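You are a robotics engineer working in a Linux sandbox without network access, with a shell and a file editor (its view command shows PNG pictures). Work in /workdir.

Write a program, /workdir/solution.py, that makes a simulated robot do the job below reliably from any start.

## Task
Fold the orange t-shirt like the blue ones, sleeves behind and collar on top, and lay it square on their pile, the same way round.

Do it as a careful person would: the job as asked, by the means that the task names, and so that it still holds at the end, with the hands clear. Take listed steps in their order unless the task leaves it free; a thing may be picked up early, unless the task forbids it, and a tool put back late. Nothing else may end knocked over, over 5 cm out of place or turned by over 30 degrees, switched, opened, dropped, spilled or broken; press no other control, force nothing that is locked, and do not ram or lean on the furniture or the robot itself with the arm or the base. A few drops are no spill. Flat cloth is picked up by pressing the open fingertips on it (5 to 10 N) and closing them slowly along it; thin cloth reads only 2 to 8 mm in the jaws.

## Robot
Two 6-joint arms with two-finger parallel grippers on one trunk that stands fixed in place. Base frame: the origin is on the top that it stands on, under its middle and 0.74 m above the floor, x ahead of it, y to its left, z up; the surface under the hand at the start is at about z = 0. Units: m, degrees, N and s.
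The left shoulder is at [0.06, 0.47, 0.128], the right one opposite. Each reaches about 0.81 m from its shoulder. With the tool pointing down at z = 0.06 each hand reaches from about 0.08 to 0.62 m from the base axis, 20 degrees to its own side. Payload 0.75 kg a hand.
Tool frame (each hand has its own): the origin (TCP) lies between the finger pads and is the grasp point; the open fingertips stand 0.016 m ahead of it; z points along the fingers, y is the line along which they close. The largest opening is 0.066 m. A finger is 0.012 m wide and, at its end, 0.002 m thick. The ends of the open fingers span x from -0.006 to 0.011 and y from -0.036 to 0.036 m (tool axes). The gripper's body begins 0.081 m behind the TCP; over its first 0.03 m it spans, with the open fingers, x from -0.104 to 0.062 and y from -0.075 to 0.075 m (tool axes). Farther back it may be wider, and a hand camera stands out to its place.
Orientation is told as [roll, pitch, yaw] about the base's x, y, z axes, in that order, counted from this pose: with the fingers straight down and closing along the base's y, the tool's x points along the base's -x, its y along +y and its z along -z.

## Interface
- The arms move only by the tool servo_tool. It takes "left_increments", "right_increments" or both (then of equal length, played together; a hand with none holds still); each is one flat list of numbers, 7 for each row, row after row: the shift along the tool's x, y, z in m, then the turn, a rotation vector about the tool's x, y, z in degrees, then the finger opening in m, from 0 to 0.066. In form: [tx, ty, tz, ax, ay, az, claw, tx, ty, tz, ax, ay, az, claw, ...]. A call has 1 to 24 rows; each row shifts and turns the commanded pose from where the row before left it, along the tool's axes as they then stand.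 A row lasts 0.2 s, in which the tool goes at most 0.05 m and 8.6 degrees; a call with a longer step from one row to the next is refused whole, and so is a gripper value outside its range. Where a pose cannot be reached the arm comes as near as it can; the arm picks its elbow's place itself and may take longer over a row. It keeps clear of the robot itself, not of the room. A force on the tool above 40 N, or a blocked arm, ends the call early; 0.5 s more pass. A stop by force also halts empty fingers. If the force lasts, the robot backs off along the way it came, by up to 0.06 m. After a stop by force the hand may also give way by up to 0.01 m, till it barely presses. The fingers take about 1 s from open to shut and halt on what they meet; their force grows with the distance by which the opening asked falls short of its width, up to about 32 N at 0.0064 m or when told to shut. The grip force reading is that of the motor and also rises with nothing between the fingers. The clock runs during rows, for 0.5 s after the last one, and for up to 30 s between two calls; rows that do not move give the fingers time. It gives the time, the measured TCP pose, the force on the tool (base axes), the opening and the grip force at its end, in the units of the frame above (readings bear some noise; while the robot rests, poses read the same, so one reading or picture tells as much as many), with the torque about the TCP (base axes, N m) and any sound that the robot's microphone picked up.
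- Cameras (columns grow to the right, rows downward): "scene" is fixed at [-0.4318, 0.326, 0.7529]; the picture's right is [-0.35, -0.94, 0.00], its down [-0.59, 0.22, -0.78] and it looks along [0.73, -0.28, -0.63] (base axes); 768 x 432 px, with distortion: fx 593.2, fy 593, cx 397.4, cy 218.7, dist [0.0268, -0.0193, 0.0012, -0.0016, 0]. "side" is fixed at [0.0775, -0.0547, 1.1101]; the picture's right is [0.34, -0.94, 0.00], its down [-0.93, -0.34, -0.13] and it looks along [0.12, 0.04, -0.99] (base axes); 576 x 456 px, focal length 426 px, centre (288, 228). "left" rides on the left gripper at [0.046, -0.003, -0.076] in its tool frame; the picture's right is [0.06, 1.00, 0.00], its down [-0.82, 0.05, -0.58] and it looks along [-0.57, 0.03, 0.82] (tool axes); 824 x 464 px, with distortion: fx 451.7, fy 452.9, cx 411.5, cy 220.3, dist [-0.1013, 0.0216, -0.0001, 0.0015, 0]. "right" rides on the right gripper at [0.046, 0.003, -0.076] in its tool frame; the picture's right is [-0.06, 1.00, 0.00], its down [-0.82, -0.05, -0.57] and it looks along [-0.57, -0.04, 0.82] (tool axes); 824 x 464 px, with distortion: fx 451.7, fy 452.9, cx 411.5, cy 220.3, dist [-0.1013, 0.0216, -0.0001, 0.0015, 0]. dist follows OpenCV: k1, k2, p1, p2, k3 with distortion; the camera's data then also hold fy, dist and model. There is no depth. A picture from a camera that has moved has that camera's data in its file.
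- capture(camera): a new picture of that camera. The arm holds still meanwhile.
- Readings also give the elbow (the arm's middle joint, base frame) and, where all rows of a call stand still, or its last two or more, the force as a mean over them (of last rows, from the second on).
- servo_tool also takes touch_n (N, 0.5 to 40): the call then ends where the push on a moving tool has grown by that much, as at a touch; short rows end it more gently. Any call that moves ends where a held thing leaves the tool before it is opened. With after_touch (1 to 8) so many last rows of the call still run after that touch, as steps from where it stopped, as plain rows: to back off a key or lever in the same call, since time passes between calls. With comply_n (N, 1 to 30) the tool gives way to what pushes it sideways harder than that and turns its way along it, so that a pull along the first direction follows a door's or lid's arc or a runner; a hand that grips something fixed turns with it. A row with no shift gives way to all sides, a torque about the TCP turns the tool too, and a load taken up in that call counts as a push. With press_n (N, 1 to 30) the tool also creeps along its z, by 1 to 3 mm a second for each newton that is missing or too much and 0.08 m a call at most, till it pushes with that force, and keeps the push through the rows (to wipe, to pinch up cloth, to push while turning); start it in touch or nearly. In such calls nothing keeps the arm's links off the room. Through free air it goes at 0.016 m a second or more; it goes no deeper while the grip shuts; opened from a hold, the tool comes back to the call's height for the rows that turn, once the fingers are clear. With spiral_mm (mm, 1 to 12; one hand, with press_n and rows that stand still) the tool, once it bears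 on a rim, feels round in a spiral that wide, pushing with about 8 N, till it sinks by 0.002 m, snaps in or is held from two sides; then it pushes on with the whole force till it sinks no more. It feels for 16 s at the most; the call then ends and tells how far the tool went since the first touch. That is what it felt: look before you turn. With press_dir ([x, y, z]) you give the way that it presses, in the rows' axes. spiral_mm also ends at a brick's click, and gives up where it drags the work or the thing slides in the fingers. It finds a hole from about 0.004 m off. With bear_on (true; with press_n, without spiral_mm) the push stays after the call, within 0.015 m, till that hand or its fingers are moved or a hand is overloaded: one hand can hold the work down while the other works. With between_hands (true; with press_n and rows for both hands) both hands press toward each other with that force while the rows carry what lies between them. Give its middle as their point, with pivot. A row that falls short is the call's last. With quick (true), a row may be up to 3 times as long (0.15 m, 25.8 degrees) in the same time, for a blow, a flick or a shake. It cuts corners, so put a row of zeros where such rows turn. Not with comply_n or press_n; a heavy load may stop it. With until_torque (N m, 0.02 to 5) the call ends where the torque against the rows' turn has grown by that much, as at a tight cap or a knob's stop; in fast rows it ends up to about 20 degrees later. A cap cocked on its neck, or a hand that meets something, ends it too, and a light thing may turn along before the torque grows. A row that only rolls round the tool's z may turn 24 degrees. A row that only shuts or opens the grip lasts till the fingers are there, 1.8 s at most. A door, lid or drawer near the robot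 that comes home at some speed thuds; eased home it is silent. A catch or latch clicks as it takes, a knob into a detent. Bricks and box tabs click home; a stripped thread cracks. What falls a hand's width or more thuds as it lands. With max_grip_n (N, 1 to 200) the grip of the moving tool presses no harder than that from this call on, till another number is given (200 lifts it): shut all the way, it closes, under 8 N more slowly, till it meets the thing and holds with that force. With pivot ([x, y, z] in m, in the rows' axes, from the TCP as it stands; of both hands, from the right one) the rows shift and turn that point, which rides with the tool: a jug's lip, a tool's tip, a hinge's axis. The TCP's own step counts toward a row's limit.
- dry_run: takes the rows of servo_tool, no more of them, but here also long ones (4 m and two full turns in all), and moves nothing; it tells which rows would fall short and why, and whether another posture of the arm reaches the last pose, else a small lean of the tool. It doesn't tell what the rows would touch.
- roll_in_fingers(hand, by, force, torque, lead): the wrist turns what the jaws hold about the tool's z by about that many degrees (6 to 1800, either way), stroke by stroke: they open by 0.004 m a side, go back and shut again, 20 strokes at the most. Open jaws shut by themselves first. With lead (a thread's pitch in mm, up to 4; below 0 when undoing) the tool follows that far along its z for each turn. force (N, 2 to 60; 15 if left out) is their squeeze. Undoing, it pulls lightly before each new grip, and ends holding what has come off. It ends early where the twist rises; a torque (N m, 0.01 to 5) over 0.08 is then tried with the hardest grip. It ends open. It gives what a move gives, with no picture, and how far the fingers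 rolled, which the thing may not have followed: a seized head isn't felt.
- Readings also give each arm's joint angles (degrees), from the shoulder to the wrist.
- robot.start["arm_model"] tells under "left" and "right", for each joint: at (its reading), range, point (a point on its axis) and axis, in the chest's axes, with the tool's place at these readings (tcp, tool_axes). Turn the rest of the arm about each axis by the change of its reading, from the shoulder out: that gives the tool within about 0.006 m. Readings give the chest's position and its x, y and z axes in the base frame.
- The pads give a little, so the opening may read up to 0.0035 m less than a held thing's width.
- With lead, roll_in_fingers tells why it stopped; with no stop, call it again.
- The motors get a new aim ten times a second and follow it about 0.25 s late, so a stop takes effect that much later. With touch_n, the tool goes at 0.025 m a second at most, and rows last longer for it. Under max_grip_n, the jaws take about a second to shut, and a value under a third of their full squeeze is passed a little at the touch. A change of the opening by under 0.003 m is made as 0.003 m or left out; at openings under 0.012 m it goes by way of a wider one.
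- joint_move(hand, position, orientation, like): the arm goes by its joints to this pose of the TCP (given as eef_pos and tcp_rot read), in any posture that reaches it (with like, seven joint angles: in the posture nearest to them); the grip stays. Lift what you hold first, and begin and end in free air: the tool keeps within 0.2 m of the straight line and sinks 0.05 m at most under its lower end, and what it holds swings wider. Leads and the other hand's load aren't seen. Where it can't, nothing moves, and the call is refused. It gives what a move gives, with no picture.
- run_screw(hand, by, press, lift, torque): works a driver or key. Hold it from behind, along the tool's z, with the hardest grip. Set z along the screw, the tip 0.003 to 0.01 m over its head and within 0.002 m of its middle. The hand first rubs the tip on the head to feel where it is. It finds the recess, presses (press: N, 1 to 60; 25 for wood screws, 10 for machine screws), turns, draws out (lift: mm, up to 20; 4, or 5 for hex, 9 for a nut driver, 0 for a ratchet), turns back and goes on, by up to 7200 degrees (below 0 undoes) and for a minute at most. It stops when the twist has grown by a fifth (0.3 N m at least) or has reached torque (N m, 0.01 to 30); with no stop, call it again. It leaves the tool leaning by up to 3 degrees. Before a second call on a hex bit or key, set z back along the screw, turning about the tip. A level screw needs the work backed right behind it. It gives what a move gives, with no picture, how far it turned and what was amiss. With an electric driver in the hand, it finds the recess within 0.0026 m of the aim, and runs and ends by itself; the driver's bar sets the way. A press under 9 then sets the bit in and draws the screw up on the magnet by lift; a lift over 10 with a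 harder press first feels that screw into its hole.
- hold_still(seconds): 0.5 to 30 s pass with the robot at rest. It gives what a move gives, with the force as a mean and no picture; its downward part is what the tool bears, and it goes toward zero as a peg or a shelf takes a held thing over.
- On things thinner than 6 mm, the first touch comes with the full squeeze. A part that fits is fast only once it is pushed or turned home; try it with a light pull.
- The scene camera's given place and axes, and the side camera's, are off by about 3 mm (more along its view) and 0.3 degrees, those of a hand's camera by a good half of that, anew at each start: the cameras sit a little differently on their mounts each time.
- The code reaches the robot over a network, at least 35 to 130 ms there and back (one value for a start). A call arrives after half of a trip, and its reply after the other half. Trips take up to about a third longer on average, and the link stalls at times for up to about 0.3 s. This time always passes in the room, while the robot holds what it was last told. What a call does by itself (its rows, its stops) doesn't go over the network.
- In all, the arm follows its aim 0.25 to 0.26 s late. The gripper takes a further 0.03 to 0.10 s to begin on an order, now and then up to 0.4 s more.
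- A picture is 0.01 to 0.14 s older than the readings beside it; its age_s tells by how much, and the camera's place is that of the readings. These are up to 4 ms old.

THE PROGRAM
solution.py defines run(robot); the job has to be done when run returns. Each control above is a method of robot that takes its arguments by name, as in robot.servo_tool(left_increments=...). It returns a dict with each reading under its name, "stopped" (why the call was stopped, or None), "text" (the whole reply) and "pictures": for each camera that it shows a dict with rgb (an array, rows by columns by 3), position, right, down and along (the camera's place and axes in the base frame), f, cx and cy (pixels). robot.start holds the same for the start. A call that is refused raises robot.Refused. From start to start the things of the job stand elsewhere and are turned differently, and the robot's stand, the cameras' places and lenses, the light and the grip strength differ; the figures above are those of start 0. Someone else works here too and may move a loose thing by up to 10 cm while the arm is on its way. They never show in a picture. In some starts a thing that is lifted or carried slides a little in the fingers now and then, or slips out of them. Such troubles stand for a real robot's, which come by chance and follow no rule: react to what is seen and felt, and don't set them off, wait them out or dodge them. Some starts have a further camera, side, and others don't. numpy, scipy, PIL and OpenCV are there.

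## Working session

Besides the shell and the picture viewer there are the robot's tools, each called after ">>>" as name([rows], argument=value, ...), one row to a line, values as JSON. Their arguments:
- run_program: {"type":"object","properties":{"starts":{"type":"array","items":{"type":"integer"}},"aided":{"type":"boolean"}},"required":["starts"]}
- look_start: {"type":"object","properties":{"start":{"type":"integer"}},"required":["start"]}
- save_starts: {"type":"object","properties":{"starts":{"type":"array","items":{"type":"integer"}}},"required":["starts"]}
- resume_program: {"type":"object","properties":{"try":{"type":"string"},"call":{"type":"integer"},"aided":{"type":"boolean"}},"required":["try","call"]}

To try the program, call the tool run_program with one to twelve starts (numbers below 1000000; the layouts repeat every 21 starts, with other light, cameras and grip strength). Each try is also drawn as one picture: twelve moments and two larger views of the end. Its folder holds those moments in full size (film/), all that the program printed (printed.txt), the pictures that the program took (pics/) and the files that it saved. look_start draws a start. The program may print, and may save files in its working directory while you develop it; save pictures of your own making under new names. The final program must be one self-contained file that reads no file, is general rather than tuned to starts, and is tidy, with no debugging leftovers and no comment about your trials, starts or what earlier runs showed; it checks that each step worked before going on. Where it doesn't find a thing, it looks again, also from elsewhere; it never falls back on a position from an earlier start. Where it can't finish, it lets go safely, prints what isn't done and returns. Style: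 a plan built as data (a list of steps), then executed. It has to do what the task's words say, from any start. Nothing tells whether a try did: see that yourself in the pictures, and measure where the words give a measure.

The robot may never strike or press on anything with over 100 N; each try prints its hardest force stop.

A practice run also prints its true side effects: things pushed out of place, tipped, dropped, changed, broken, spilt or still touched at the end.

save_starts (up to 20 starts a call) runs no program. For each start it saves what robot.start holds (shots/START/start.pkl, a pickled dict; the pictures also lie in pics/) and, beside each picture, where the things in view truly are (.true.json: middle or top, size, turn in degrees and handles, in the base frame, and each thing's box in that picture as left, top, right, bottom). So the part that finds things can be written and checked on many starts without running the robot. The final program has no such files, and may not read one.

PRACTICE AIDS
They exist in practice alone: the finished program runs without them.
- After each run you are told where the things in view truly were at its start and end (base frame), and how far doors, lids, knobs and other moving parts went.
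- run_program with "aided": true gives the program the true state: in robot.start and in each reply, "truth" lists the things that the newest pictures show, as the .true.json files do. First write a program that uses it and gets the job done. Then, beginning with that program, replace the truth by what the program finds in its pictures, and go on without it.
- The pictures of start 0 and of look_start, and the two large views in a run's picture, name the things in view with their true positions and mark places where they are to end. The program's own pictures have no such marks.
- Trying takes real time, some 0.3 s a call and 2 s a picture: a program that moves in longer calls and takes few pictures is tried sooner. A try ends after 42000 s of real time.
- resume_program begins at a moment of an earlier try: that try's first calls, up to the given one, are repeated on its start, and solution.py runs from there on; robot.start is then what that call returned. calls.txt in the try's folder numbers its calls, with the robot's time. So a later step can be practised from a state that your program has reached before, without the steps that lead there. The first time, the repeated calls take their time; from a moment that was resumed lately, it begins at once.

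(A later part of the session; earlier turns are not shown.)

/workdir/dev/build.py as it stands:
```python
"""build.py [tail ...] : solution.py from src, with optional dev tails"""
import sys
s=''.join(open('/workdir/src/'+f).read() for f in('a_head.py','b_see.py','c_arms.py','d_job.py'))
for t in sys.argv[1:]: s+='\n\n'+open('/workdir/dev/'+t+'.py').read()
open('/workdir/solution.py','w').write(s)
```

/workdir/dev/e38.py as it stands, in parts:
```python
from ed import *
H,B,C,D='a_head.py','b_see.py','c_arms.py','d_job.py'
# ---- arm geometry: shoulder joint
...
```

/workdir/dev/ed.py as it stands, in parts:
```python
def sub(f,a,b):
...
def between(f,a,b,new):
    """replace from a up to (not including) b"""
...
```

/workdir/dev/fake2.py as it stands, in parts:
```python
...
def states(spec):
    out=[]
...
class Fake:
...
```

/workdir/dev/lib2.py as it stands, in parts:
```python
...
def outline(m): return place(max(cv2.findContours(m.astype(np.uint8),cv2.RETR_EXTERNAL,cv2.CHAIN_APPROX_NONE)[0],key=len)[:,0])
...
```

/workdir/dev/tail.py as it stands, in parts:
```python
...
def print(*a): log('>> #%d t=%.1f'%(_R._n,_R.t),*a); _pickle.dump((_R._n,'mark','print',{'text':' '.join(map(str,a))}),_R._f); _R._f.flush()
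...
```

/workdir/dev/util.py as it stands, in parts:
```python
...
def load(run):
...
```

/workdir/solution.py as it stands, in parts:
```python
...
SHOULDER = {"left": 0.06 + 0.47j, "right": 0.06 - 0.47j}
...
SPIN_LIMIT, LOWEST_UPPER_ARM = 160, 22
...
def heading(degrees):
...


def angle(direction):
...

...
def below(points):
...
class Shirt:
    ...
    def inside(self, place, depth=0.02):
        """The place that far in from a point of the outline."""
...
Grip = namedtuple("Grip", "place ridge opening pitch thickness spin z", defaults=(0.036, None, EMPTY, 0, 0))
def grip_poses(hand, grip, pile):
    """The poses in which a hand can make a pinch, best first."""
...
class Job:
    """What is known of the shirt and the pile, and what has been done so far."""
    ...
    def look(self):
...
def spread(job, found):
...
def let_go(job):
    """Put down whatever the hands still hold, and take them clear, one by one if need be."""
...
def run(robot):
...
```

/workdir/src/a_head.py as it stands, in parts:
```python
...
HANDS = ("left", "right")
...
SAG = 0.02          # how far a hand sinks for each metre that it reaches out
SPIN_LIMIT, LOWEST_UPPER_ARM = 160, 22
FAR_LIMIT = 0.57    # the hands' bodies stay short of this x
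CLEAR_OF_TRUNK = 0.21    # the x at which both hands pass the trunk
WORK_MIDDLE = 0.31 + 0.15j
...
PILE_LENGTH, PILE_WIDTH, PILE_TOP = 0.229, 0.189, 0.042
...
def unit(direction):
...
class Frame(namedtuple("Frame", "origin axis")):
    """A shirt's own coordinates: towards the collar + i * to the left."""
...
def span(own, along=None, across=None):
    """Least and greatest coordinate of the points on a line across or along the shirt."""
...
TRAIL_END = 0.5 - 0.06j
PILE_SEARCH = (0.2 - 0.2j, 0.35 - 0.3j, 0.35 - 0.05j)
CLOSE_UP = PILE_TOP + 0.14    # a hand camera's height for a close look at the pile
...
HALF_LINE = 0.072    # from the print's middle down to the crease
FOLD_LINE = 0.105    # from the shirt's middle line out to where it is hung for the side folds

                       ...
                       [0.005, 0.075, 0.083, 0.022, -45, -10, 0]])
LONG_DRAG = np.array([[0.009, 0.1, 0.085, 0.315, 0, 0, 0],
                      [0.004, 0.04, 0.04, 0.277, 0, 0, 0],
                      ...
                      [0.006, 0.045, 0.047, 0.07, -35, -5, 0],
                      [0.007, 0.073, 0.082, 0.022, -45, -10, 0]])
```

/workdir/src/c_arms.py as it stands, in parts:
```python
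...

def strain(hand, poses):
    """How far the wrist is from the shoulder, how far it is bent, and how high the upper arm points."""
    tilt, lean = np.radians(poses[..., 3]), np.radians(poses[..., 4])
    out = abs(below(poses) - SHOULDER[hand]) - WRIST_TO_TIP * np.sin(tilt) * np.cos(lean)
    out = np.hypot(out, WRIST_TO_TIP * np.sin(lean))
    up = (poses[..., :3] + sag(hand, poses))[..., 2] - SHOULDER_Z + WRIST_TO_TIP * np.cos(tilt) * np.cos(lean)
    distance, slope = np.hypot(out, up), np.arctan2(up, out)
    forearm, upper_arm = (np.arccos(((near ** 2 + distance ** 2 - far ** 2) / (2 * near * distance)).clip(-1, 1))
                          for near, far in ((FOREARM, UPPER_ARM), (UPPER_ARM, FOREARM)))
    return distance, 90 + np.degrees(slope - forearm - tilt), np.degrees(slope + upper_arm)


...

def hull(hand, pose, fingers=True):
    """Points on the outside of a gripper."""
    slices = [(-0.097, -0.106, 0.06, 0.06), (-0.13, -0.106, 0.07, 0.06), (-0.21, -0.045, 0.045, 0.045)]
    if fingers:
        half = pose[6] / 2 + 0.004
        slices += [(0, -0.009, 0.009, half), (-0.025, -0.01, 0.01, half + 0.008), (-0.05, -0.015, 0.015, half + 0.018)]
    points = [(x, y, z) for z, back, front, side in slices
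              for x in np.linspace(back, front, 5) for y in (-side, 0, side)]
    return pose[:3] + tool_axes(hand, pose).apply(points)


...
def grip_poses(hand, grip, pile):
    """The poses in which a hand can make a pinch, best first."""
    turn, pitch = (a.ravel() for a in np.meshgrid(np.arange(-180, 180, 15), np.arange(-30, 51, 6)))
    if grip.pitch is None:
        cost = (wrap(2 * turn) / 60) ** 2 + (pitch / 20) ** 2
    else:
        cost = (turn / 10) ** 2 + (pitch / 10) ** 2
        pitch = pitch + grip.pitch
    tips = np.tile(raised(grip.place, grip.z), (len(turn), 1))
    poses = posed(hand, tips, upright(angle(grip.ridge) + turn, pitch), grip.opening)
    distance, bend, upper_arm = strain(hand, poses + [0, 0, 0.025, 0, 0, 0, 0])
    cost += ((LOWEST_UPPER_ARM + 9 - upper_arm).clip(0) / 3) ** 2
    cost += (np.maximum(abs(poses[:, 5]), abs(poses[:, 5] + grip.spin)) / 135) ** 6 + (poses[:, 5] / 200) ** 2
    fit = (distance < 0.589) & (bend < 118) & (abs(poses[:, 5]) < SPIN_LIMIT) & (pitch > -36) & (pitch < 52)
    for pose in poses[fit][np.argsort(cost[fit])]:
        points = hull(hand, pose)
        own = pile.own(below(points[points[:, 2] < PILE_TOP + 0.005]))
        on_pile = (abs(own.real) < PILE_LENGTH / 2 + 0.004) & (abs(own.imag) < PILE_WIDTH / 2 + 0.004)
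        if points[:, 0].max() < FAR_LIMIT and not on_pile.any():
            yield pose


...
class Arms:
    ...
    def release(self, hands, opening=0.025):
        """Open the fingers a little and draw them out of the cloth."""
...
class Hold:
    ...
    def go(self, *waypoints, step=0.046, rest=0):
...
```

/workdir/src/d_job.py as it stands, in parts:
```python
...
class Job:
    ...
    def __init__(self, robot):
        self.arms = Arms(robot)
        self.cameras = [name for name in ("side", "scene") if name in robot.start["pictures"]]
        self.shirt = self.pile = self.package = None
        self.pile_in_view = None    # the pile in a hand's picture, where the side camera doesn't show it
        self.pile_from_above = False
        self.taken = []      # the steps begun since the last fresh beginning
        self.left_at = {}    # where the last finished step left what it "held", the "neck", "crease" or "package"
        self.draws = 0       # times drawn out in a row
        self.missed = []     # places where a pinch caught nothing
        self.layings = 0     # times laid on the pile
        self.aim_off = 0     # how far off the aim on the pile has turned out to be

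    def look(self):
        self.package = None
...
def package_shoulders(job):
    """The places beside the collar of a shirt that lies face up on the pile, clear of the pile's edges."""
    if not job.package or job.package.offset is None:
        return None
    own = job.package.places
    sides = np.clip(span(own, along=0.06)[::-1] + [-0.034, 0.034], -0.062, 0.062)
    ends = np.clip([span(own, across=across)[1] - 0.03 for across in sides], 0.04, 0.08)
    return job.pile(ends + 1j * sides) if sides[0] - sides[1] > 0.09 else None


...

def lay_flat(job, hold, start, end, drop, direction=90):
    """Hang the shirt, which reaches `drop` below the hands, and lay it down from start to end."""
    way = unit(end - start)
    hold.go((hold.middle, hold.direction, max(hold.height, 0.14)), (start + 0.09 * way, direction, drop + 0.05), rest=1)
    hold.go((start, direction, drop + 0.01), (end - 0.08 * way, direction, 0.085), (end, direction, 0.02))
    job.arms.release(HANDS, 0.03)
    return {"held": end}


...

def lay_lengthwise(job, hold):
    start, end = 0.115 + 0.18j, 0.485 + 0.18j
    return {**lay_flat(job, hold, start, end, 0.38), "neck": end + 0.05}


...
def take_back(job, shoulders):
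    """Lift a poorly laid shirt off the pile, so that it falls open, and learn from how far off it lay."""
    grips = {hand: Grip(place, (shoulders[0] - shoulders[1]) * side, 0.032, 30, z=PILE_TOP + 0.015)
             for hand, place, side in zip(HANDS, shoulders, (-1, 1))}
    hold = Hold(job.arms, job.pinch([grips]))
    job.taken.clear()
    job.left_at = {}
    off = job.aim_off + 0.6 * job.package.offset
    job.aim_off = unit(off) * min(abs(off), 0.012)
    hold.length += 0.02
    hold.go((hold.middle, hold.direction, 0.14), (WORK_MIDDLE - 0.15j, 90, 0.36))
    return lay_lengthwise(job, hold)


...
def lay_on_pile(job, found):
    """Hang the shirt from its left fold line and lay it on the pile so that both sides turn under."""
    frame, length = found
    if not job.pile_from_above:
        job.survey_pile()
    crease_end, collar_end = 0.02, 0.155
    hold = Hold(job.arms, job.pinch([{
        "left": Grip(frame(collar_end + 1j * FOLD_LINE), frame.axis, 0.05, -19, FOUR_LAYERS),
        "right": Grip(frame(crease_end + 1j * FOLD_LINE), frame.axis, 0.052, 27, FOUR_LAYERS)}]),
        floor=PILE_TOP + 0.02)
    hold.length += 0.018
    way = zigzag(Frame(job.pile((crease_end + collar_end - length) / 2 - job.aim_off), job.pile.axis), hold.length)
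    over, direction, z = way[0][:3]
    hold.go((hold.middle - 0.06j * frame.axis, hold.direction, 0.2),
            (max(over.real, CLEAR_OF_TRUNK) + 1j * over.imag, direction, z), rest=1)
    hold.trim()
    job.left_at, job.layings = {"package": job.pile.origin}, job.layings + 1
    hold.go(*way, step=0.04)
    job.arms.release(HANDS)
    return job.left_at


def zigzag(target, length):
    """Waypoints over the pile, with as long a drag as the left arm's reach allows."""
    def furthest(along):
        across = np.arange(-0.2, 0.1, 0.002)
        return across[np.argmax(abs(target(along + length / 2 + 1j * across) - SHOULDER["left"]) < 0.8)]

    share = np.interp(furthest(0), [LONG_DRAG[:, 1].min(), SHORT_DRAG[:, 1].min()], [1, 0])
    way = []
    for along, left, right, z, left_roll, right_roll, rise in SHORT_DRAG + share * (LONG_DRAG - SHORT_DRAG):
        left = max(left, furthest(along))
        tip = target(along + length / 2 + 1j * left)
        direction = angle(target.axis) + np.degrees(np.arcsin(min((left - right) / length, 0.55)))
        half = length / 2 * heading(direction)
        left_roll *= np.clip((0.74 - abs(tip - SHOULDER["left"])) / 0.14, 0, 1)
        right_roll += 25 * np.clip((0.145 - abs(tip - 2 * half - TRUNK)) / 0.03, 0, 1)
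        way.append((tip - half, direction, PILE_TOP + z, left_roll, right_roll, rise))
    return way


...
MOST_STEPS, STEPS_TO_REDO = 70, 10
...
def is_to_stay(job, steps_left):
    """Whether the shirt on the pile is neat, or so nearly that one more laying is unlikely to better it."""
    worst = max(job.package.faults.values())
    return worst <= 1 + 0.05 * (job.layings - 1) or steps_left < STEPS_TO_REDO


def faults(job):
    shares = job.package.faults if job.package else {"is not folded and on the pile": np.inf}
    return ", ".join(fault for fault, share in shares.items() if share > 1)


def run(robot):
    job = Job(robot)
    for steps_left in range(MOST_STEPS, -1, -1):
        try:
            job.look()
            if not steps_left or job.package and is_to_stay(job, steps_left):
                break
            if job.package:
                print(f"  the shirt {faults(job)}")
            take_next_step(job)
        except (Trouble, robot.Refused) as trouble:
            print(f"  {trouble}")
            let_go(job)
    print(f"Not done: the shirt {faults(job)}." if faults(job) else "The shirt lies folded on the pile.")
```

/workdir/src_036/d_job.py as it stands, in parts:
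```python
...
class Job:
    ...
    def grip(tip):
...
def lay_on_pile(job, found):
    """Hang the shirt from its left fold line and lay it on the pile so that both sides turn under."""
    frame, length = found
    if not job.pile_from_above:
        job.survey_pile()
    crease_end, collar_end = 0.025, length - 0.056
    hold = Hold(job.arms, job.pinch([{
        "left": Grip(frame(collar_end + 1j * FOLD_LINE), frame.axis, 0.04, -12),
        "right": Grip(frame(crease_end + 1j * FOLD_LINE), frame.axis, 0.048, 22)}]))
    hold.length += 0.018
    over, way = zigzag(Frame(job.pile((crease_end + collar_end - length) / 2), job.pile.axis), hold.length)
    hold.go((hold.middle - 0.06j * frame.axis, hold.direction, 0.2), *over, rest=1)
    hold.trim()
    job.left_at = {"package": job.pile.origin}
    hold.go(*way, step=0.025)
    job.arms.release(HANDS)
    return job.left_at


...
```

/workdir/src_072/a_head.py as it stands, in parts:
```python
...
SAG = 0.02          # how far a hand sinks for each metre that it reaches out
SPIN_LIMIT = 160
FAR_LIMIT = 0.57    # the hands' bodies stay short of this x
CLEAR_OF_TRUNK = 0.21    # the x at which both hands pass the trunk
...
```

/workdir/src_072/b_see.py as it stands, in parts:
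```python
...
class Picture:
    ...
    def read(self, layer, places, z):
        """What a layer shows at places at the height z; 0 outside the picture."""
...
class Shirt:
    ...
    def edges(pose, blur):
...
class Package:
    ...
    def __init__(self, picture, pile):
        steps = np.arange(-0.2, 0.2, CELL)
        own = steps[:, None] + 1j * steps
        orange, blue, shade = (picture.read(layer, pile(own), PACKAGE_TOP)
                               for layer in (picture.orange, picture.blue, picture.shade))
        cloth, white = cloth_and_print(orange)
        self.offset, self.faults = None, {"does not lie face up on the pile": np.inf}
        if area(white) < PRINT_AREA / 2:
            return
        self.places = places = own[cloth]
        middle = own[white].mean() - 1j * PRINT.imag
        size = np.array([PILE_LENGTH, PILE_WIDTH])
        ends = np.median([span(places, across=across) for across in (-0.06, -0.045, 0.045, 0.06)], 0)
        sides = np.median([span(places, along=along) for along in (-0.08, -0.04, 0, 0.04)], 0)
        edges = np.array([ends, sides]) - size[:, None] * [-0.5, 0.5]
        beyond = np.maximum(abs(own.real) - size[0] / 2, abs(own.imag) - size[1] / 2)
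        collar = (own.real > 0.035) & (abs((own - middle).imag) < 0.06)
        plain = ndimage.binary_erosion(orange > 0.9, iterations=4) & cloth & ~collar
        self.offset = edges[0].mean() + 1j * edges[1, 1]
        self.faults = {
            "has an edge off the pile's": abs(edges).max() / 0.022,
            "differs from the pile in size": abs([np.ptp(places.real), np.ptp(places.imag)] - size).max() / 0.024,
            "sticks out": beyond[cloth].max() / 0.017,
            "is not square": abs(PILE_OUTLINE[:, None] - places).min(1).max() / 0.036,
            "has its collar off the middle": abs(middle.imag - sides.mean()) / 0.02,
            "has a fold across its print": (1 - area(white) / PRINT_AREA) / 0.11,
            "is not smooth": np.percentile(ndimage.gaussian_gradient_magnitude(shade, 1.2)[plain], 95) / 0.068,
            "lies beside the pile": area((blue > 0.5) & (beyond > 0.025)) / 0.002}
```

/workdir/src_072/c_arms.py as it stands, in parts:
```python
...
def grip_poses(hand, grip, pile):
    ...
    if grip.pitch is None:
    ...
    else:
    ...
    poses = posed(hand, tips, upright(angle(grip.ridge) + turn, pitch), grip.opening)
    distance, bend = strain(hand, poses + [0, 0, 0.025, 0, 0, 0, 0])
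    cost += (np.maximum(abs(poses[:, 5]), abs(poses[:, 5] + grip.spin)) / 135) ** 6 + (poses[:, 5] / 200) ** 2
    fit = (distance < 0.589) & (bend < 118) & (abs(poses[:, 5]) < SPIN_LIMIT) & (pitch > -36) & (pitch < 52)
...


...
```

```bash
cd /workdir/dev; cat > e39.py <<'E'
from ed import *
H,B,C,D='a_head.py','b_see.py','c_arms.py','d_job.py'
old=open('/workdir/src_072/c_arms.py').read()
between(C,'def strain(hand, poses):','def hull(',old[old.index('def strain(hand, poses):'):old.index('def hull(')])
sub(H,'SPIN_LIMIT, LOWEST_UPPER_ARM = 160, 22\n','SPIN_LIMIT = 160\n')
sub(C,'''    distance, bend, upper_arm = strain(hand, poses + [0, 0, 0.025, 0, 0, 0, 0])
    cost += ((LOWEST_UPPER_ARM + 9 - upper_arm).clip(0) / 3) ** 2
''','''    distance, bend = strain(hand, poses + [0, 0, 0.025, 0, 0, 0, 0])
''')
# ---- Z
sub(H,'FOLD_LINE = 0.105','FOLD_LINE = 0.102')
between(H,'LONG_DRAG = np','\n\n' if False else '[0.007, 0.073, 0.082, 0.022, -45, -10, 0]])','''LONG_DRAG = np.array([[0.006, 0.1, 0.085, 0.305, 0, 0, 0],
                      [0.001, 0.04, 0.04, 0.262, 0, 0, 0],
                      [-0.004, -0.035, -0.035, 0.237, 0, 0, 0],
                      [-0.002, -0.095, -0.108, 0.182, 0, 0, 0],
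                      [0, -0.1, -0.14, 0.135, 0, 0, 0],
                      [0.002, -0.082, -0.103, 0.135, 0, 0, 0],
                      [0.002, -0.026, -0.035, 0.118, 0, 0, 0],
                      [0.003, 0.04, 0.042, 0.066, -35, -5, 0],
                      ''')
sub(H,'[0.007, 0.073, 0.082, 0.022, -45, -10, 0]])','[0.004, 0.067, 0.076, 0.022, -45, -10, 0]])')
E
python3 e39.py; cat zb.py | head -30; python3 t37.py 070 069 061 2>&1 | cut -c1-170 | tail -30; git -C /workdir status 2>/dev/null | head -1; diff <(sed -n '/^SHORT_DRAG/,$p' ../src_070/a_head.py) <(sed -n '/^SHORT_DRAG/,$p' ../src_072/a_head.py); diff <(sed -n '/^SHORT_DRAG/,$p' ../src_061/a_head.py) <(sed -n '/^SHORT_DRAG/,$p' ../src_072/a_head.py)
```

```text
RUN=int(_os.getcwd().split('/')[-1].split('_')[0]) if '_start' in _os.getcwd() else 0
def ways_of(target,length,table,limit=.8):
    across=np.arange(-.2,.1,.002); way=[]
    for along,left,right,z,lr,rr in table:
        furthest=across[np.argmax(abs(target(along+length/2+1j*across)-SHOULDER['left'])<limit)]
        left=max(left,furthest); direction=angle(target.axis)+np.degrees(np.arcsin((left-right)/length)); half=length/2*heading(direction)
        middle=target(along+length/2+1j*left)-half
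        lr*=np.clip((0.74-abs(middle+half-SHOULDER["left"]))/0.14,0,1)
        way.append((middle,direction,PILE_TOP+z,lr,rr))
    return way
V={}
def bench(job,v):
    frame,length=halved_frame(job); W=v.get('W',.095)
    c0,c1=v.get('c0',.02),max(length-v.get('c1',.064),.158)
    hold=Hold(job.arms,job.pinch([{"left":Grip(frame(c1+1j*W),frame.axis,v.get('wl',.04),-17,FOUR_LAYERS),"right":Grip(frame(c0+1j*W),frame.axis,v.get('wr',.048),26,FOUR_LAYERS)}]),floor=PILE_TOP+.02)
    hold.length+=v.get('taut',.018); target=Frame(job.pile((c0+c1-length)/2),job.pile.axis)
    hold.go((hold.middle-.06j*frame.axis,hold.direction,.2),*ways_of(target,hold.length,[v.get('over',(.018,.1,.1,.32,0,0))]),rest=v.get('rest',1)); hold.trim()
    job.left_at={'package':job.pile.origin}
    for step,table in v['path']:
        way=ways_of(target,hold.length,table)
        if step: hold.go(*way,step=step)
        else:
            old=job.arms.move; job.arms.move=lambda ways,*a:job.arms.play({h:in_reach(h,p[3::4]) for h,p in ways.items()},True)
            hold.go(*way); job.arms.move=old
    job.arms.release(HANDS,v.get('open',.025))
def close_up(job):
    h='right'; out=job.pile.origin-SHOULDER[h]
    job.arms.view(job.pile.origin,.3); _R.mark('close')
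def _run(robot):
    job=Job(robot); job.cameras=['side','scene']; job.left_at={'crease':FOLD_PLACE.origin}
061:105     share 0.34 shiftL (  6 -11) R (  1  -6) pileerr ( 12  -5) | a -106  119 mid   7 len 225 | b -100  101 w 201 | hands ( 43  74) (-99  74)
061:110     share 0.06 shiftL ( -2   0) R ( -4  -2) pileerr ( -4   2) | a -116  110 mid  -3 len 226 | b  -86   98 w 184 | hands ( 48  77) (-101  74)
061:112     share 1.00 shiftL ( -2   1) R (  1   6) pileerr (-11  -1) | a -111  116 mid   3 len 227 | b -101   97 w 198 | hands ( 54  77) (-94  74)
061:117     share 0.86 shiftL (  1   3) R ( -4   9) pileerr ( -5  -3) | a -106  109 mid   2 len 215 | b -100  104 w 204 | hands ( 45  73) (-90  76)
061:121     share 1.00 shiftL ( -1  -2) R (  1  -5) pileerr ( -4  -2) | a -114  118 mid   2 len 232 | b -100  100 w 200 | hands ( 48  80) (-97  74)
061:124     share 0.09 shiftL ( -2   7) R ( -6   8) pileerr ( -4   6) | a -115  111 mid  -2 len 226 | b -105  110 w 215 | hands ( 50  78) (-98  73)
061:125     share 0.40 shiftL ( -3   7) R ( -2   0) pileerr ( -5  -3) | a -137  116 mid -10 len 253 | b  -99  136 w 235 | hands ( 46  76) (-99  74)
1,5c1,5
< SHORT_DRAG = np.array([[0.015, 0.095, 0.09, 0.315, 0, 0, 0],
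<                        [0.008, 0.035, 0.035, 0.277, 0, 0, 0],
<                        [0, -0.03, -0.03, 0.256, 0, 0, 0],
<                        [-0.005, -0.03, -0.085, 0.212, 0, 0, 0],
<                        [-0.005, -0.03, -0.108, 0.138, 0, 0, 0.013],
---
> SHORT_DRAG = np.array([[0.009, 0.095, 0.09, 0.315, 0, 0, 0],
>                        [0.002, 0.035, 0.035, 0.277, 0, 0, 0],
>                        [-0.006, -0.03, -0.03, 0.256, 0, 0, 0],
>                        [-0.009, -0.03, -0.085, 0.212, 0, 0, 0],
>                        [-0.007, -0.03, -0.108, 0.138, 0, 0, 0.013],
10,14c10,14
< LONG_DRAG = np.array([[0.015, 0.1, 0.085, 0.315, 0, 0, 0],
<                       [0.01, 0.04, 0.04, 0.277, 0, 0, 0],
<                       [0.005, -0.035, -0.035, 0.255, 0, 0, 0],
<                       [0.005, -0.097, -0.11, 0.2, 0, 0, 0],
<                       [0.005, -0.1, -0.145, 0.15, 0, 0, 0],
---
> LONG_DRAG = np.array([[0.009, 0.1, 0.085, 0.315, 0, 0, 0],
>                       [0.004, 0.04, 0.04, 0.277, 0, 0, 0],
>                       [-0.001, -0.035, -0.035, 0.255, 0, 0, 0],
>                       [0.001, -0.097, -0.11, 0.2, 0, 0, 0],
>                       [0.003, -0.1, -0.145, 0.15, 0, 0, 0],
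1,5c1,5
< SHORT_DRAG = np.array([[0.015, 0.095, 0.09, 0.315, 0, 0, 0],
<                        [0.008, 0.035, 0.035, 0.277, 0, 0, 0],
<                        [0, -0.03, -0.03, 0.256, 0, 0, 0],
<                        [-0.005, -0.03, -0.085, 0.212, 0, 0, 0],
<                        [-0.005, -0.03, -0.108, 0.138, 0, 0, 0.013],
---
> SHORT_DRAG = np.array([[0.009, 0.095, 0.09, 0.315, 0, 0, 0],
>                        [0.002, 0.035, 0.035, 0.277, 0, 0, 0],
>                        [-0.006, -0.03, -0.03, 0.256, 0, 0, 0],
>                        [-0.009, -0.03, -0.085, 0.212, 0, 0, 0],
>                        [-0.007, -0.03, -0.108, 0.138, 0, 0, 0.013],
10,14c10,14
< LONG_DRAG = np.array([[0.015, 0.1, 0.085, 0.315, 0, 0, 0],
<                       [0.01, 0.04, 0.04, 0.277, 0, 0, 0],
<                       [0.005, -0.035, -0.035, 0.255, 0, 0, 0],
<                       [0.005, -0.097, -0.11, 0.2, 0, 0, 0],
<                       [0.005, -0.1, -0.145, 0.15, 0, 0, 0],
---
> LONG_DRAG = np.array([[0.009, 0.1, 0.085, 0.315, 0, 0, 0],
>                       [0.004, 0.04, 0.04, 0.277, 0, 0, 0],
>                       [-0.001, -0.035, -0.035, 0.255, 0, 0, 0],
>                       [0.001, -0.097, -0.11, 0.2, 0, 0, 0],
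>                       [0.003, -0.1, -0.145, 0.15, 0, 0, 0],
```

```bash
cd /workdir/dev; cat > e40.py <<'E'
from ed import *
H,B,C,D='a_head.py','b_see.py','c_arms.py','d_job.py'
between(H,'SHORT_DRAG = np','LONG_DRAG = np','''SHORT_DRAG = np.array([[0.005, 0.095, 0.09, 0.315, 0, 0, 0],
                       [-0.002, 0.035, 0.035, 0.277, 0, 0, 0],
                       [-0.009, -0.03, -0.03, 0.256, 0, 0, 0],
                       [-0.012, -0.03, -0.085, 0.212, 0, 0, 0],
                       [-0.01, -0.03, -0.108, 0.138, 0, 0, 0.013],
                       [-0.008, -0.03, -0.083, 0.113, 0, 0, 0.017],
                       [-0.006, 0, -0.02, 0.09, -15, 0, 0.017],
                       [-0.003, 0.045, 0.042, 0.05, -35, -5, 0.008],
                       [0.002, 0.075, 0.083, 0.022, -45, -10, 0]])
''')
sub(H,'[0.004, 0.067, 0.076, 0.022, -45, -10, 0]','[0.004, 0.069, 0.078, 0.022, -45, -10, 0]')
sub(B,'''        self.offset = edges[0].mean() + 1j * edges[1, 1]
''','''        self.offset = (places.real.min() + places.real.max()) / 2 + 1j * edges[1, 1]
        self.too_wide = np.ptp(sides) - PILE_WIDTH
''')
sub(D,'''        self.layings = 0     # times laid on the pile
        self.aim_off = 0     # how far off the aim on the pile has turned out to be
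''','''        self.aim_off = 0     # how far off the aim on the pile has turned out to be
        self.lower = 0       # how much lower the way over the pile has to run for the right width
''')
sub(D,'''    ends = np.clip([span(own, across=across)[1] - 0.03 for across in sides], 0.04, 0.08)''',
'''    ends = np.clip([span(own, across=across)[1] - 0.028 for across in sides], 0.04, 0.085)''')
sub(D,'''def lay_flat(job, hold, start, end, drop, direction=90):
    """Hang the shirt, which reaches `drop` below the hands, and lay it down from start to end."""''',
'''def lay_flat(job, hold, start, end, drop, direction=90, landing=LANDING):
    """Hang the shirt, which reaches `drop` below the hands, and lay it down from start to end."""''')
sub(D,'''(end - 0.08 * way, direction, 0.085), (end, direction, 0.02))''','''*((end + on * way, direction, z) for on, z in landing))''')
sub(D,'''def lay_lengthwise(job, hold):
    start, end = 0.115 + 0.18j, 0.485 + 0.18j
    return {**lay_flat(job, hold, start, end, 0.38), "neck": end + 0.05}''','''def lay_lengthwise(job, hold, landing=LANDING):
    start, end = 0.115 + 0.18j, 0.485 + 0.18j
    return {**lay_flat(job, hold, start, end, 0.38, 90, landing), "neck": end + landing[-1][0] + 0.05}''')
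sub(H,'''PILE_SEARCH =''','''LANDING = ((-0.08, 0.085), (0, 0.02))    # distances past the end of a laying, and heights
BACKWARD_LANDING = ((-0.06, 0.1), (0.005, 0.052), (-0.03, 0.016))    # keeps cloth ahead of the hands from rolling under
PILE_SEARCH =''')
sub(D,'''side, 0.032, 30, z=PILE_TOP + 0.015)''','''side, 0.036, 30, z=PILE_TOP + 0.015)''')
sub(D,'''    off = job.aim_off + 0.6 * job.package.offset
    job.aim_off = unit(off) * min(abs(off), 0.012)
    hold.length += 0.02
    hold.go((hold.middle, hold.direction, 0.14), (WORK_MIDDLE - 0.15j, 90, 0.36))
    return lay_lengthwise(job, hold)
''','''    hold.length += 0.02
    hold.go((hold.middle, hold.direction, 0.14), (WORK_MIDDLE - 0.15j, 90, 0.36))
    return lay_lengthwise(job, hold, BACKWARD_LANDING)
''')
sub(D,'''so that it falls open, and learn from how far off it lay."""''','''so that it falls open."""''')
sub(D,'''job.pile.axis), hold.length)
''','''job.pile.axis), hold.length, job.lower)
''')
sub(D,'''    way = zigzag(Frame(job.pile((crease_end + collar_end - length) / 2 - job.aim_off), job.pile.axis), hold.length, job.lower)
''','''    target = Frame(job.pile((crease_end + collar_end - length) / 2 - job.aim_off), job.pile.axis)
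    way = zigzag(target, hold.length, job.lower)
''')
sub(D,'''    job.left_at, job.layings = {"package": job.pile.origin}, job.layings + 1
    hold.go(*way, step=0.04)
    job.arms.release(HANDS)
    return job.left_at
''','''    job.left_at = {"package": job.pile.origin}
    hold.go(*way, step=0.03)
    job.arms.release(HANDS)
    return {**job.left_at, "laying": target.origin}
''')
sub(D,'def zigzag(target, length):','def zigzag(target, length, lower):')
sub(D,'''        way.append((tip - half, direction, PILE_TOP + z,''','''        z -= np.interp(z, [0.05, 0.13], [0, lower])
        way.append((tip - half, direction, PILE_TOP + z,''')
sub(D,'''    worst = max(job.package.faults.values())
    return worst <= 1 + 0.05 * (job.layings - 1) or steps_left < STEPS_TO_REDO
''','''    worst = max(job.package.faults.values())
    return worst <= np.interp(steps_left, [STEPS_TO_REDO, 4 * STEPS_TO_REDO], [1.2, 1]) or steps_left < STEPS_TO_REDO


def learn(job):
    """Correct the next laying by how the last one has come out."""
    if job.left_at.pop("laying", None) is not None and job.package.offset is not None:
        off = job.aim_off + 0.7 * job.package.offset
        job.aim_off = unit(off) * min(abs(off), 0.025)
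        job.lower = np.clip(job.lower + 0.7 * job.package.too_wide, -0.012, 0.018)
''')
sub(D,'''                print(f"  the shirt {faults(job)}")
''','''                print(f"  the shirt {faults(job)}")
                learn(job)
''')
E
python3 e40.py; sed -i 's/_after(Arms,.press.,lambda r,arms,grips:/_after(Arms,"press",lambda r,arms,grips,force:/' tail.py; cd ..; python3 dev/build.py; python3 dev/fake2.py | grep -E '>>|Error|Trace' | head -20; cat /tmp/f5.py | head -40
```

```text
import sys,os; sys.path.insert(0,'/workdir/dev'); sys.path.insert(0,'/workdir')
from fake2 import *
St=states([('029_start7',('half',))]*1+[('035_start7',('done',))]); D="/tmp/999_start0"; os.makedirs(D,exist_ok=True); f=Fake(St); os.chdir(D)
import solution as S
def r(robot):
    job=S.Job(robot); job.look(); S.Arms.aim=lambda *a:None
    job.left_at={'crease':0}
    job.pile_from_above=False
    S.lay_on_pile(job,(S.FOLD_PLACE,.229)); job.look(); print(job.package.faults)
    job.pile_from_above=True; job.look()
    b=S.package_shoulders(job); S.log(b)
    if b is not None: S.take_back(job,b)
    S.spread(job,([.42+.3j,.42+.1j],True))
S._run=r; S.run(f); t=open('log.txt').read(); print(t[-2500:]); print(f.rep['time'])
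```

```bash
cd /workdir/dev; python3 - <<'E'
from ed import *
D='d_job.py'
sub(D,'''    if job.left_at.pop("laying", None) is not None and job.package.offset is not None:
        off = job.aim_off + 0.7 * job.package.offset
''','''    package = job.package
    if job.left_at.pop("laying", None) is not None and package.offset is not None and abs(package.too_wide) < 0.04:
        off = job.aim_off + 0.7 * package.offset
''')
sub(D,'0.7 * job.package.too_wide','0.7 * package.too_wide')
E
cd ..; python3 dev/build.py tail; python3 dev/fake2.py | grep -E '>>|Error|Trace' | head -12; python3 /tmp/f5.py | cut -c1-200 | tail -22; cat dev/short.py dev/noside.py
```

```text
>> #5 t=1.3 draw the shirt out
>> #19 t=20.5 open it by its ends
>> #37 t=37.5 lay it across by a shoulder
>> #55 t=55.9 turn it over
>> #76 t=81.1 open it by hem and sleeve
>> #94 t=98.9 draw the shirt out
>> #108 t=117.3 draw the shirt out
>> #127 t=139.9 draw the shirt out
>> #146 t=162.5 draw the shirt out
>> #165 t=185.1 draw the shirt out
>> #184 t=207.7 draw the shirt out
>> #203 t=230.3 open it by its ends
  !! #58 servo_tool: 
  !! #59 servo_tool: 
  !! #62 servo_tool: 
  !! #63 servo_tool: 
  !! #64 servo_tool: 
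#64 t=72.1 real=1 grips 
    press #64 t=72.1 left [ 0.42   0.3   -0.002] [  0.   0. -65.] err [ 0. -0. -0.] F [0, 0, 12.0] op 0.036 30
    press #64 t=72.1 right [ 0.42   0.1   -0.002] [29.  9. 15.] err [-0.  0.  0.] F [0, 0, 12.0] op 0.036 30
  !! #65 servo_tool: 
  !! #66 servo_tool: 
  !! #67 servo_tool: 
    hold #67 t=76.8 left [0.205 0.3   0.43 ] [ 16.   0. -42.] err [-0. -0.  0.] F [0, 0, 0] op 0.003 30
    hold #67 t=76.8 right [0.205 0.06  0.43 ] [51. -0.  8.] err [-0.  0.  0.] F [0, 0, 0] op 0.003 30
#68 t=76.8 real=1 hang 
  !! #69 servo_tool: 
    hold #69 t=80.3 left [0.485 0.3   0.02 ] [  0.  -0. -68.] err [ 0. -0. -0.] F [0, 0, 0] op 0.003 30
    hold #69 t=80.3 right [0.485 0.06  0.02 ] [27. -0. 27.] err [-0.  0.  0.] F [0, 0, 0] op 0.003 30
#70 t=80.3 real=1 hang 
  !! #71 servo_tool: 
  !! #72 servo_tool: 

82.30000000000001
MOST_STEPS, STEPS_TO_REDO = 30, 4
NOSIDE=(105,111,116)
if START_NO in NOSIDE:
    _after(Job,'__init__',lambda r,job,robot:setattr(job,'cameras',['scene']))
    _l=Job.look_at_shirt
    def _ls(job,*a): _R.capture(camera='side'); _l(job,*a)
    Job.look_at_shirt=_ls
```

```bash
cd /workdir; python3 dev/build.py; cat dev/piles.py | head -20; cat > /tmp/u.py <<'E'
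import sys,glob,json,pickle; sys.path.insert(0,'/workdir')
import solution as S, numpy as np
np.set_printoptions(precision=2,suppress=True,linewidth=200)
for s in range(21):
    t=None
    for g in sorted(glob.glob('/workdir/shots/%d/pics/*.true.json'%s)):
        T=json.load(open(g))
        T=T if isinstance(T,list) else [v for v in T.values() if isinstance(v,list) and v and isinstance(v[0],dict)][0]
        for o in T:
            if 'blue' in o['name'] and o['centre'][2]>.02: t=o
            if 'basket' in o['name']: b=o
    if not t: print(s,None); continue
    pile=S.Frame(S.below(t['centre']),S.heading(t['yaw']+90)); sh=pile(.08+np.array([.062j,-.062j])); out=[]
    for h,p,side in zip(S.HANDS,sh,(-1,1)):
        P=list(S.grip_poses(h,S.Grip(p,(sh[0]-sh[1])*side,.036,30,z=.057),pile))
        out.append('%s %.3f n=%d %s'%(h[0],abs(p-S.SHOULDER[h]),len(P),P[0][3:6].round() if P else ''))
    print(s,np.round(pile.origin,3),round(S.angle(pile.axis)),*out)
E
python3 /tmp/u.py
```

```text
import json,glob,numpy as np
np.set_printoptions(precision=3,suppress=True,linewidth=200)
rows=[]
for d in sorted(glob.glob('shots/*'),key=lambda s:(int(s.split('/')[1])%21,int(s.split('/')[1]))):
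    T={}
    for f in glob.glob(d+'/pics/*.true.json'):
        for o in json.load(open(f))['things']:
            k=o['name']+('T' if 'blue' in o['name'] and o['centre'][2]>.02 else ''); T[k]=o
    p=T['folded blue t-shirtT']; c=np.array(p['centre'][:2]); a=np.radians(p['yaw']+90); u=np.array([np.cos(a),np.sin(a)]); v=np.array([-u[1],u[0]])
    FL=c+.105*u+.07*v; NL=c-.115*u+.07*v; NR=c-.115*u-.07*v
    b=T.get('shallow washing basket',{}).get('centre',[0,0,0])
    n=int(d.split('/')[1])
    print('%7d %2d'%(n,n%21),c,round(np.degrees(a)),p['size'],'FL',FL,'r=%.2f'%np.hypot(*(FL-[.06,.47])),'NL',NL,'r=%.2f'%np.hypot(*(NL-[.06,.47])),'rNR=%.2f'%np.hypot(*(NR-[.06,-.47])),'heap',T['orange t-shirt']['centre'][:2],'basket',b[:2])
0 (0.259-0.218j) -17 l 0.715 n=6 [ 45. -19. -18.] r 0.308 n=189 [24. 19. 36.]
1 (0.073-0.228j) 15 l 0.622 n=43 [30.  4.  7.] r 0.229 n=188 [23. 20. 39.]
2 (0.207-0.188j) -6 l 0.648 n=30 [ 27. -13. -24.] r 0.306 n=187 [24. 19. 36.]
3 (0.233-0.251j) -14 l 0.730 n=2 [48. -4. -4.] r 0.274 n=189 [22. 21. 41.]
4 (0.099-0.216j) -17 l 0.664 n=22 [ 33. -16. -24.] r 0.197 n=188 [29.  6. 11.]
5 (0.24-0.265j) 0 l 0.721 n=3 [ 46. -16. -14.] r 0.297 n=189 [16. 26. 58.]
6 (0.156-0.177j) -7 l 0.623 n=43 [ 28. -12. -21.] r 0.278 n=189 [27. 15. 27.]
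7 (0.24-0.138j) 26 l 0.564 n=88 [30.  1.  2.] r 0.418 n=189 [12. 28. 65.]
8 (0.199-0.216j) 28 l 0.621 n=44 [30.  6. 10.] r 0.336 n=188 [ 9. 29. 71.]
9 (0.192-0.201j) -18 l 0.676 n=16 [ 35. -24. -30.] r 0.265 n=188 [27. 13. 24.]
10 (0.252-0.206j) 1 l 0.670 n=18 [ 34. -13. -19.] r 0.341 n=190 [19. 24. 50.]
11 (0.254-0.226j) -25 l 0.734 n=1 [48. -3. -2.] r 0.285 n=188 [26. 16. 29.]
12 (0.071-0.226j) -21 l 0.675 n=18 [ 32. -17. -25.] r 0.170 n=189 [30.  0.  1.]
13 (0.179-0.214j) -27 l 0.700 n=8 [ 44. -22. -21.] r 0.231 n=188 [29.  9. 15.]
14 (0.151-0.202j) 27 l 0.596 n=60 [29.  7. 12.] r 0.314 n=187 [14. 27. 61.]
15 (0.165-0.236j) 4 l 0.664 n=21 [ 29.  -6. -10.] r 0.260 n=189 [20. 23. 47.]
16 (0.151-0.214j) 31 l 0.603 n=56 [29.  9. 16.] r 0.310 n=189 [12. 28. 66.]
17 (0.108-0.205j) 8 l 0.614 n=47 [30. -2. -3.] r 0.254 n=187 [24. 19. 36.]
18 (0.22-0.255j) -15 l 0.731 n=2 [48. -4. -4.] r 0.259 n=189 [23. 20. 40.]
19 (0.266-0.271j) 17 l 0.709 n=6 [42. -3. -4.] r 0.342 n=188 [ 7. 29. 77.]
20 (0.222-0.246j) 9 l 0.683 n=15 [36. -6. -9.] r 0.306 n=187 [14. 27. 61.]
```

```bash
cd /workdir/dev; python3 - <<'E'
from ed import *
C='c_arms.py'
sub(C,'''    fit = (distance < 0.589) & (bend < 118) & (abs(poses[:, 5]) < SPIN_LIMIT) & (pitch > -36) & (pitch < 52)
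''','''    steepest = 62 if grip.z else 52
    fit = (distance < 0.589) & (bend < 118) & (abs(poses[:, 5]) < SPIN_LIMIT) & (pitch > -36) & (pitch < steepest)
''')
E
cat > short.py <<'E'
MOST_STEPS, STEPS_TO_REDO = 36, 4
E
sed -i 's/^NOSIDE=.*/NOSIDE=(4203,4210)/' noside.py
cd ..; python3 dev/build.py tail short noside; cat > /tmp/f6.py <<'E'
import sys,os; sys.path.insert(0,'/workdir/dev'); sys.path.insert(0,'/workdir')
from fake2 import *
St=states([('029_start7',('half',))]*1+[('035_start7',('done',))]); D="/tmp/999_start0"; os.makedirs(D,exist_ok=True); f=Fake(St); os.chdir(D)
import solution as S
old=f.servo_tool
def st(**k):
    r=old(**k); r['left_opening']=0.0; return r
def r(robot):
    job=S.Job(robot); job.look(); f.servo_tool=st
    try: S.spread(job,([job.shirt.inside(job.shirt.outline[0]),job.shirt.inside(job.shirt.outline[60])][::-1],True))
    except S.Trouble as t: S.log('trouble',t)
    S.let_go(job)
S._run=r; S.run(f); t=open('log.txt').read(); print('\n'.join(l for l in t.split('\n') if '!!' not in l)[-1800:])
E
python3 /tmp/f6.py
```

```text
   resync [0. 0. 0.]
   resync [ 0.  0. -0.]
#5 t=1.3 real=0 look 
    pile (0.218-0.157j) 29.3 True 
    shift 0j agree 0.98
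    shift 0j agree 0.98
#12 t=6.6 real=0 grips 
    press #12 t=6.6 left [ 0.315  0.027 -0.002] [0. 0. 1.] err [-0. -0. -0.] F [0, 0, 12.0] op 0.0 30
    press #12 t=6.6 right [ 0.155  0.184 -0.002] [  28.   12. -159.] err [-0. -0.  0.] F [0, 0, 12.0] op 0.036 30
#16 t=9.6 real=0 grips 
    press #16 t=9.6 left [ 0.321  0.033 -0.002] [0. 0. 1.] err [-0. -0. -0.] F [0, 0, 12.0] op 0.0 30
#26 t=16.8 real=0 grips 
    press #26 t=16.8 left [ 0.328  0.04  -0.035] [0. 0. 1.] err [-0. -0. -0.] F [0, 0, 12.0] op 0.0 30
    lost #28 t=18.2 left [ 0.328  0.04  -0.021] [0. 0. 1.] err [-0. -0. -0.] F [0, 0, 12.0] op 0.0 30
    lost #28 t=18.2 right [0.155 0.184 0.013] [  28.   12. -159.] err [-0. -0.  0.] F [0, 0, 0] op 0.003 30
trouble the left hand holds no cloth
```

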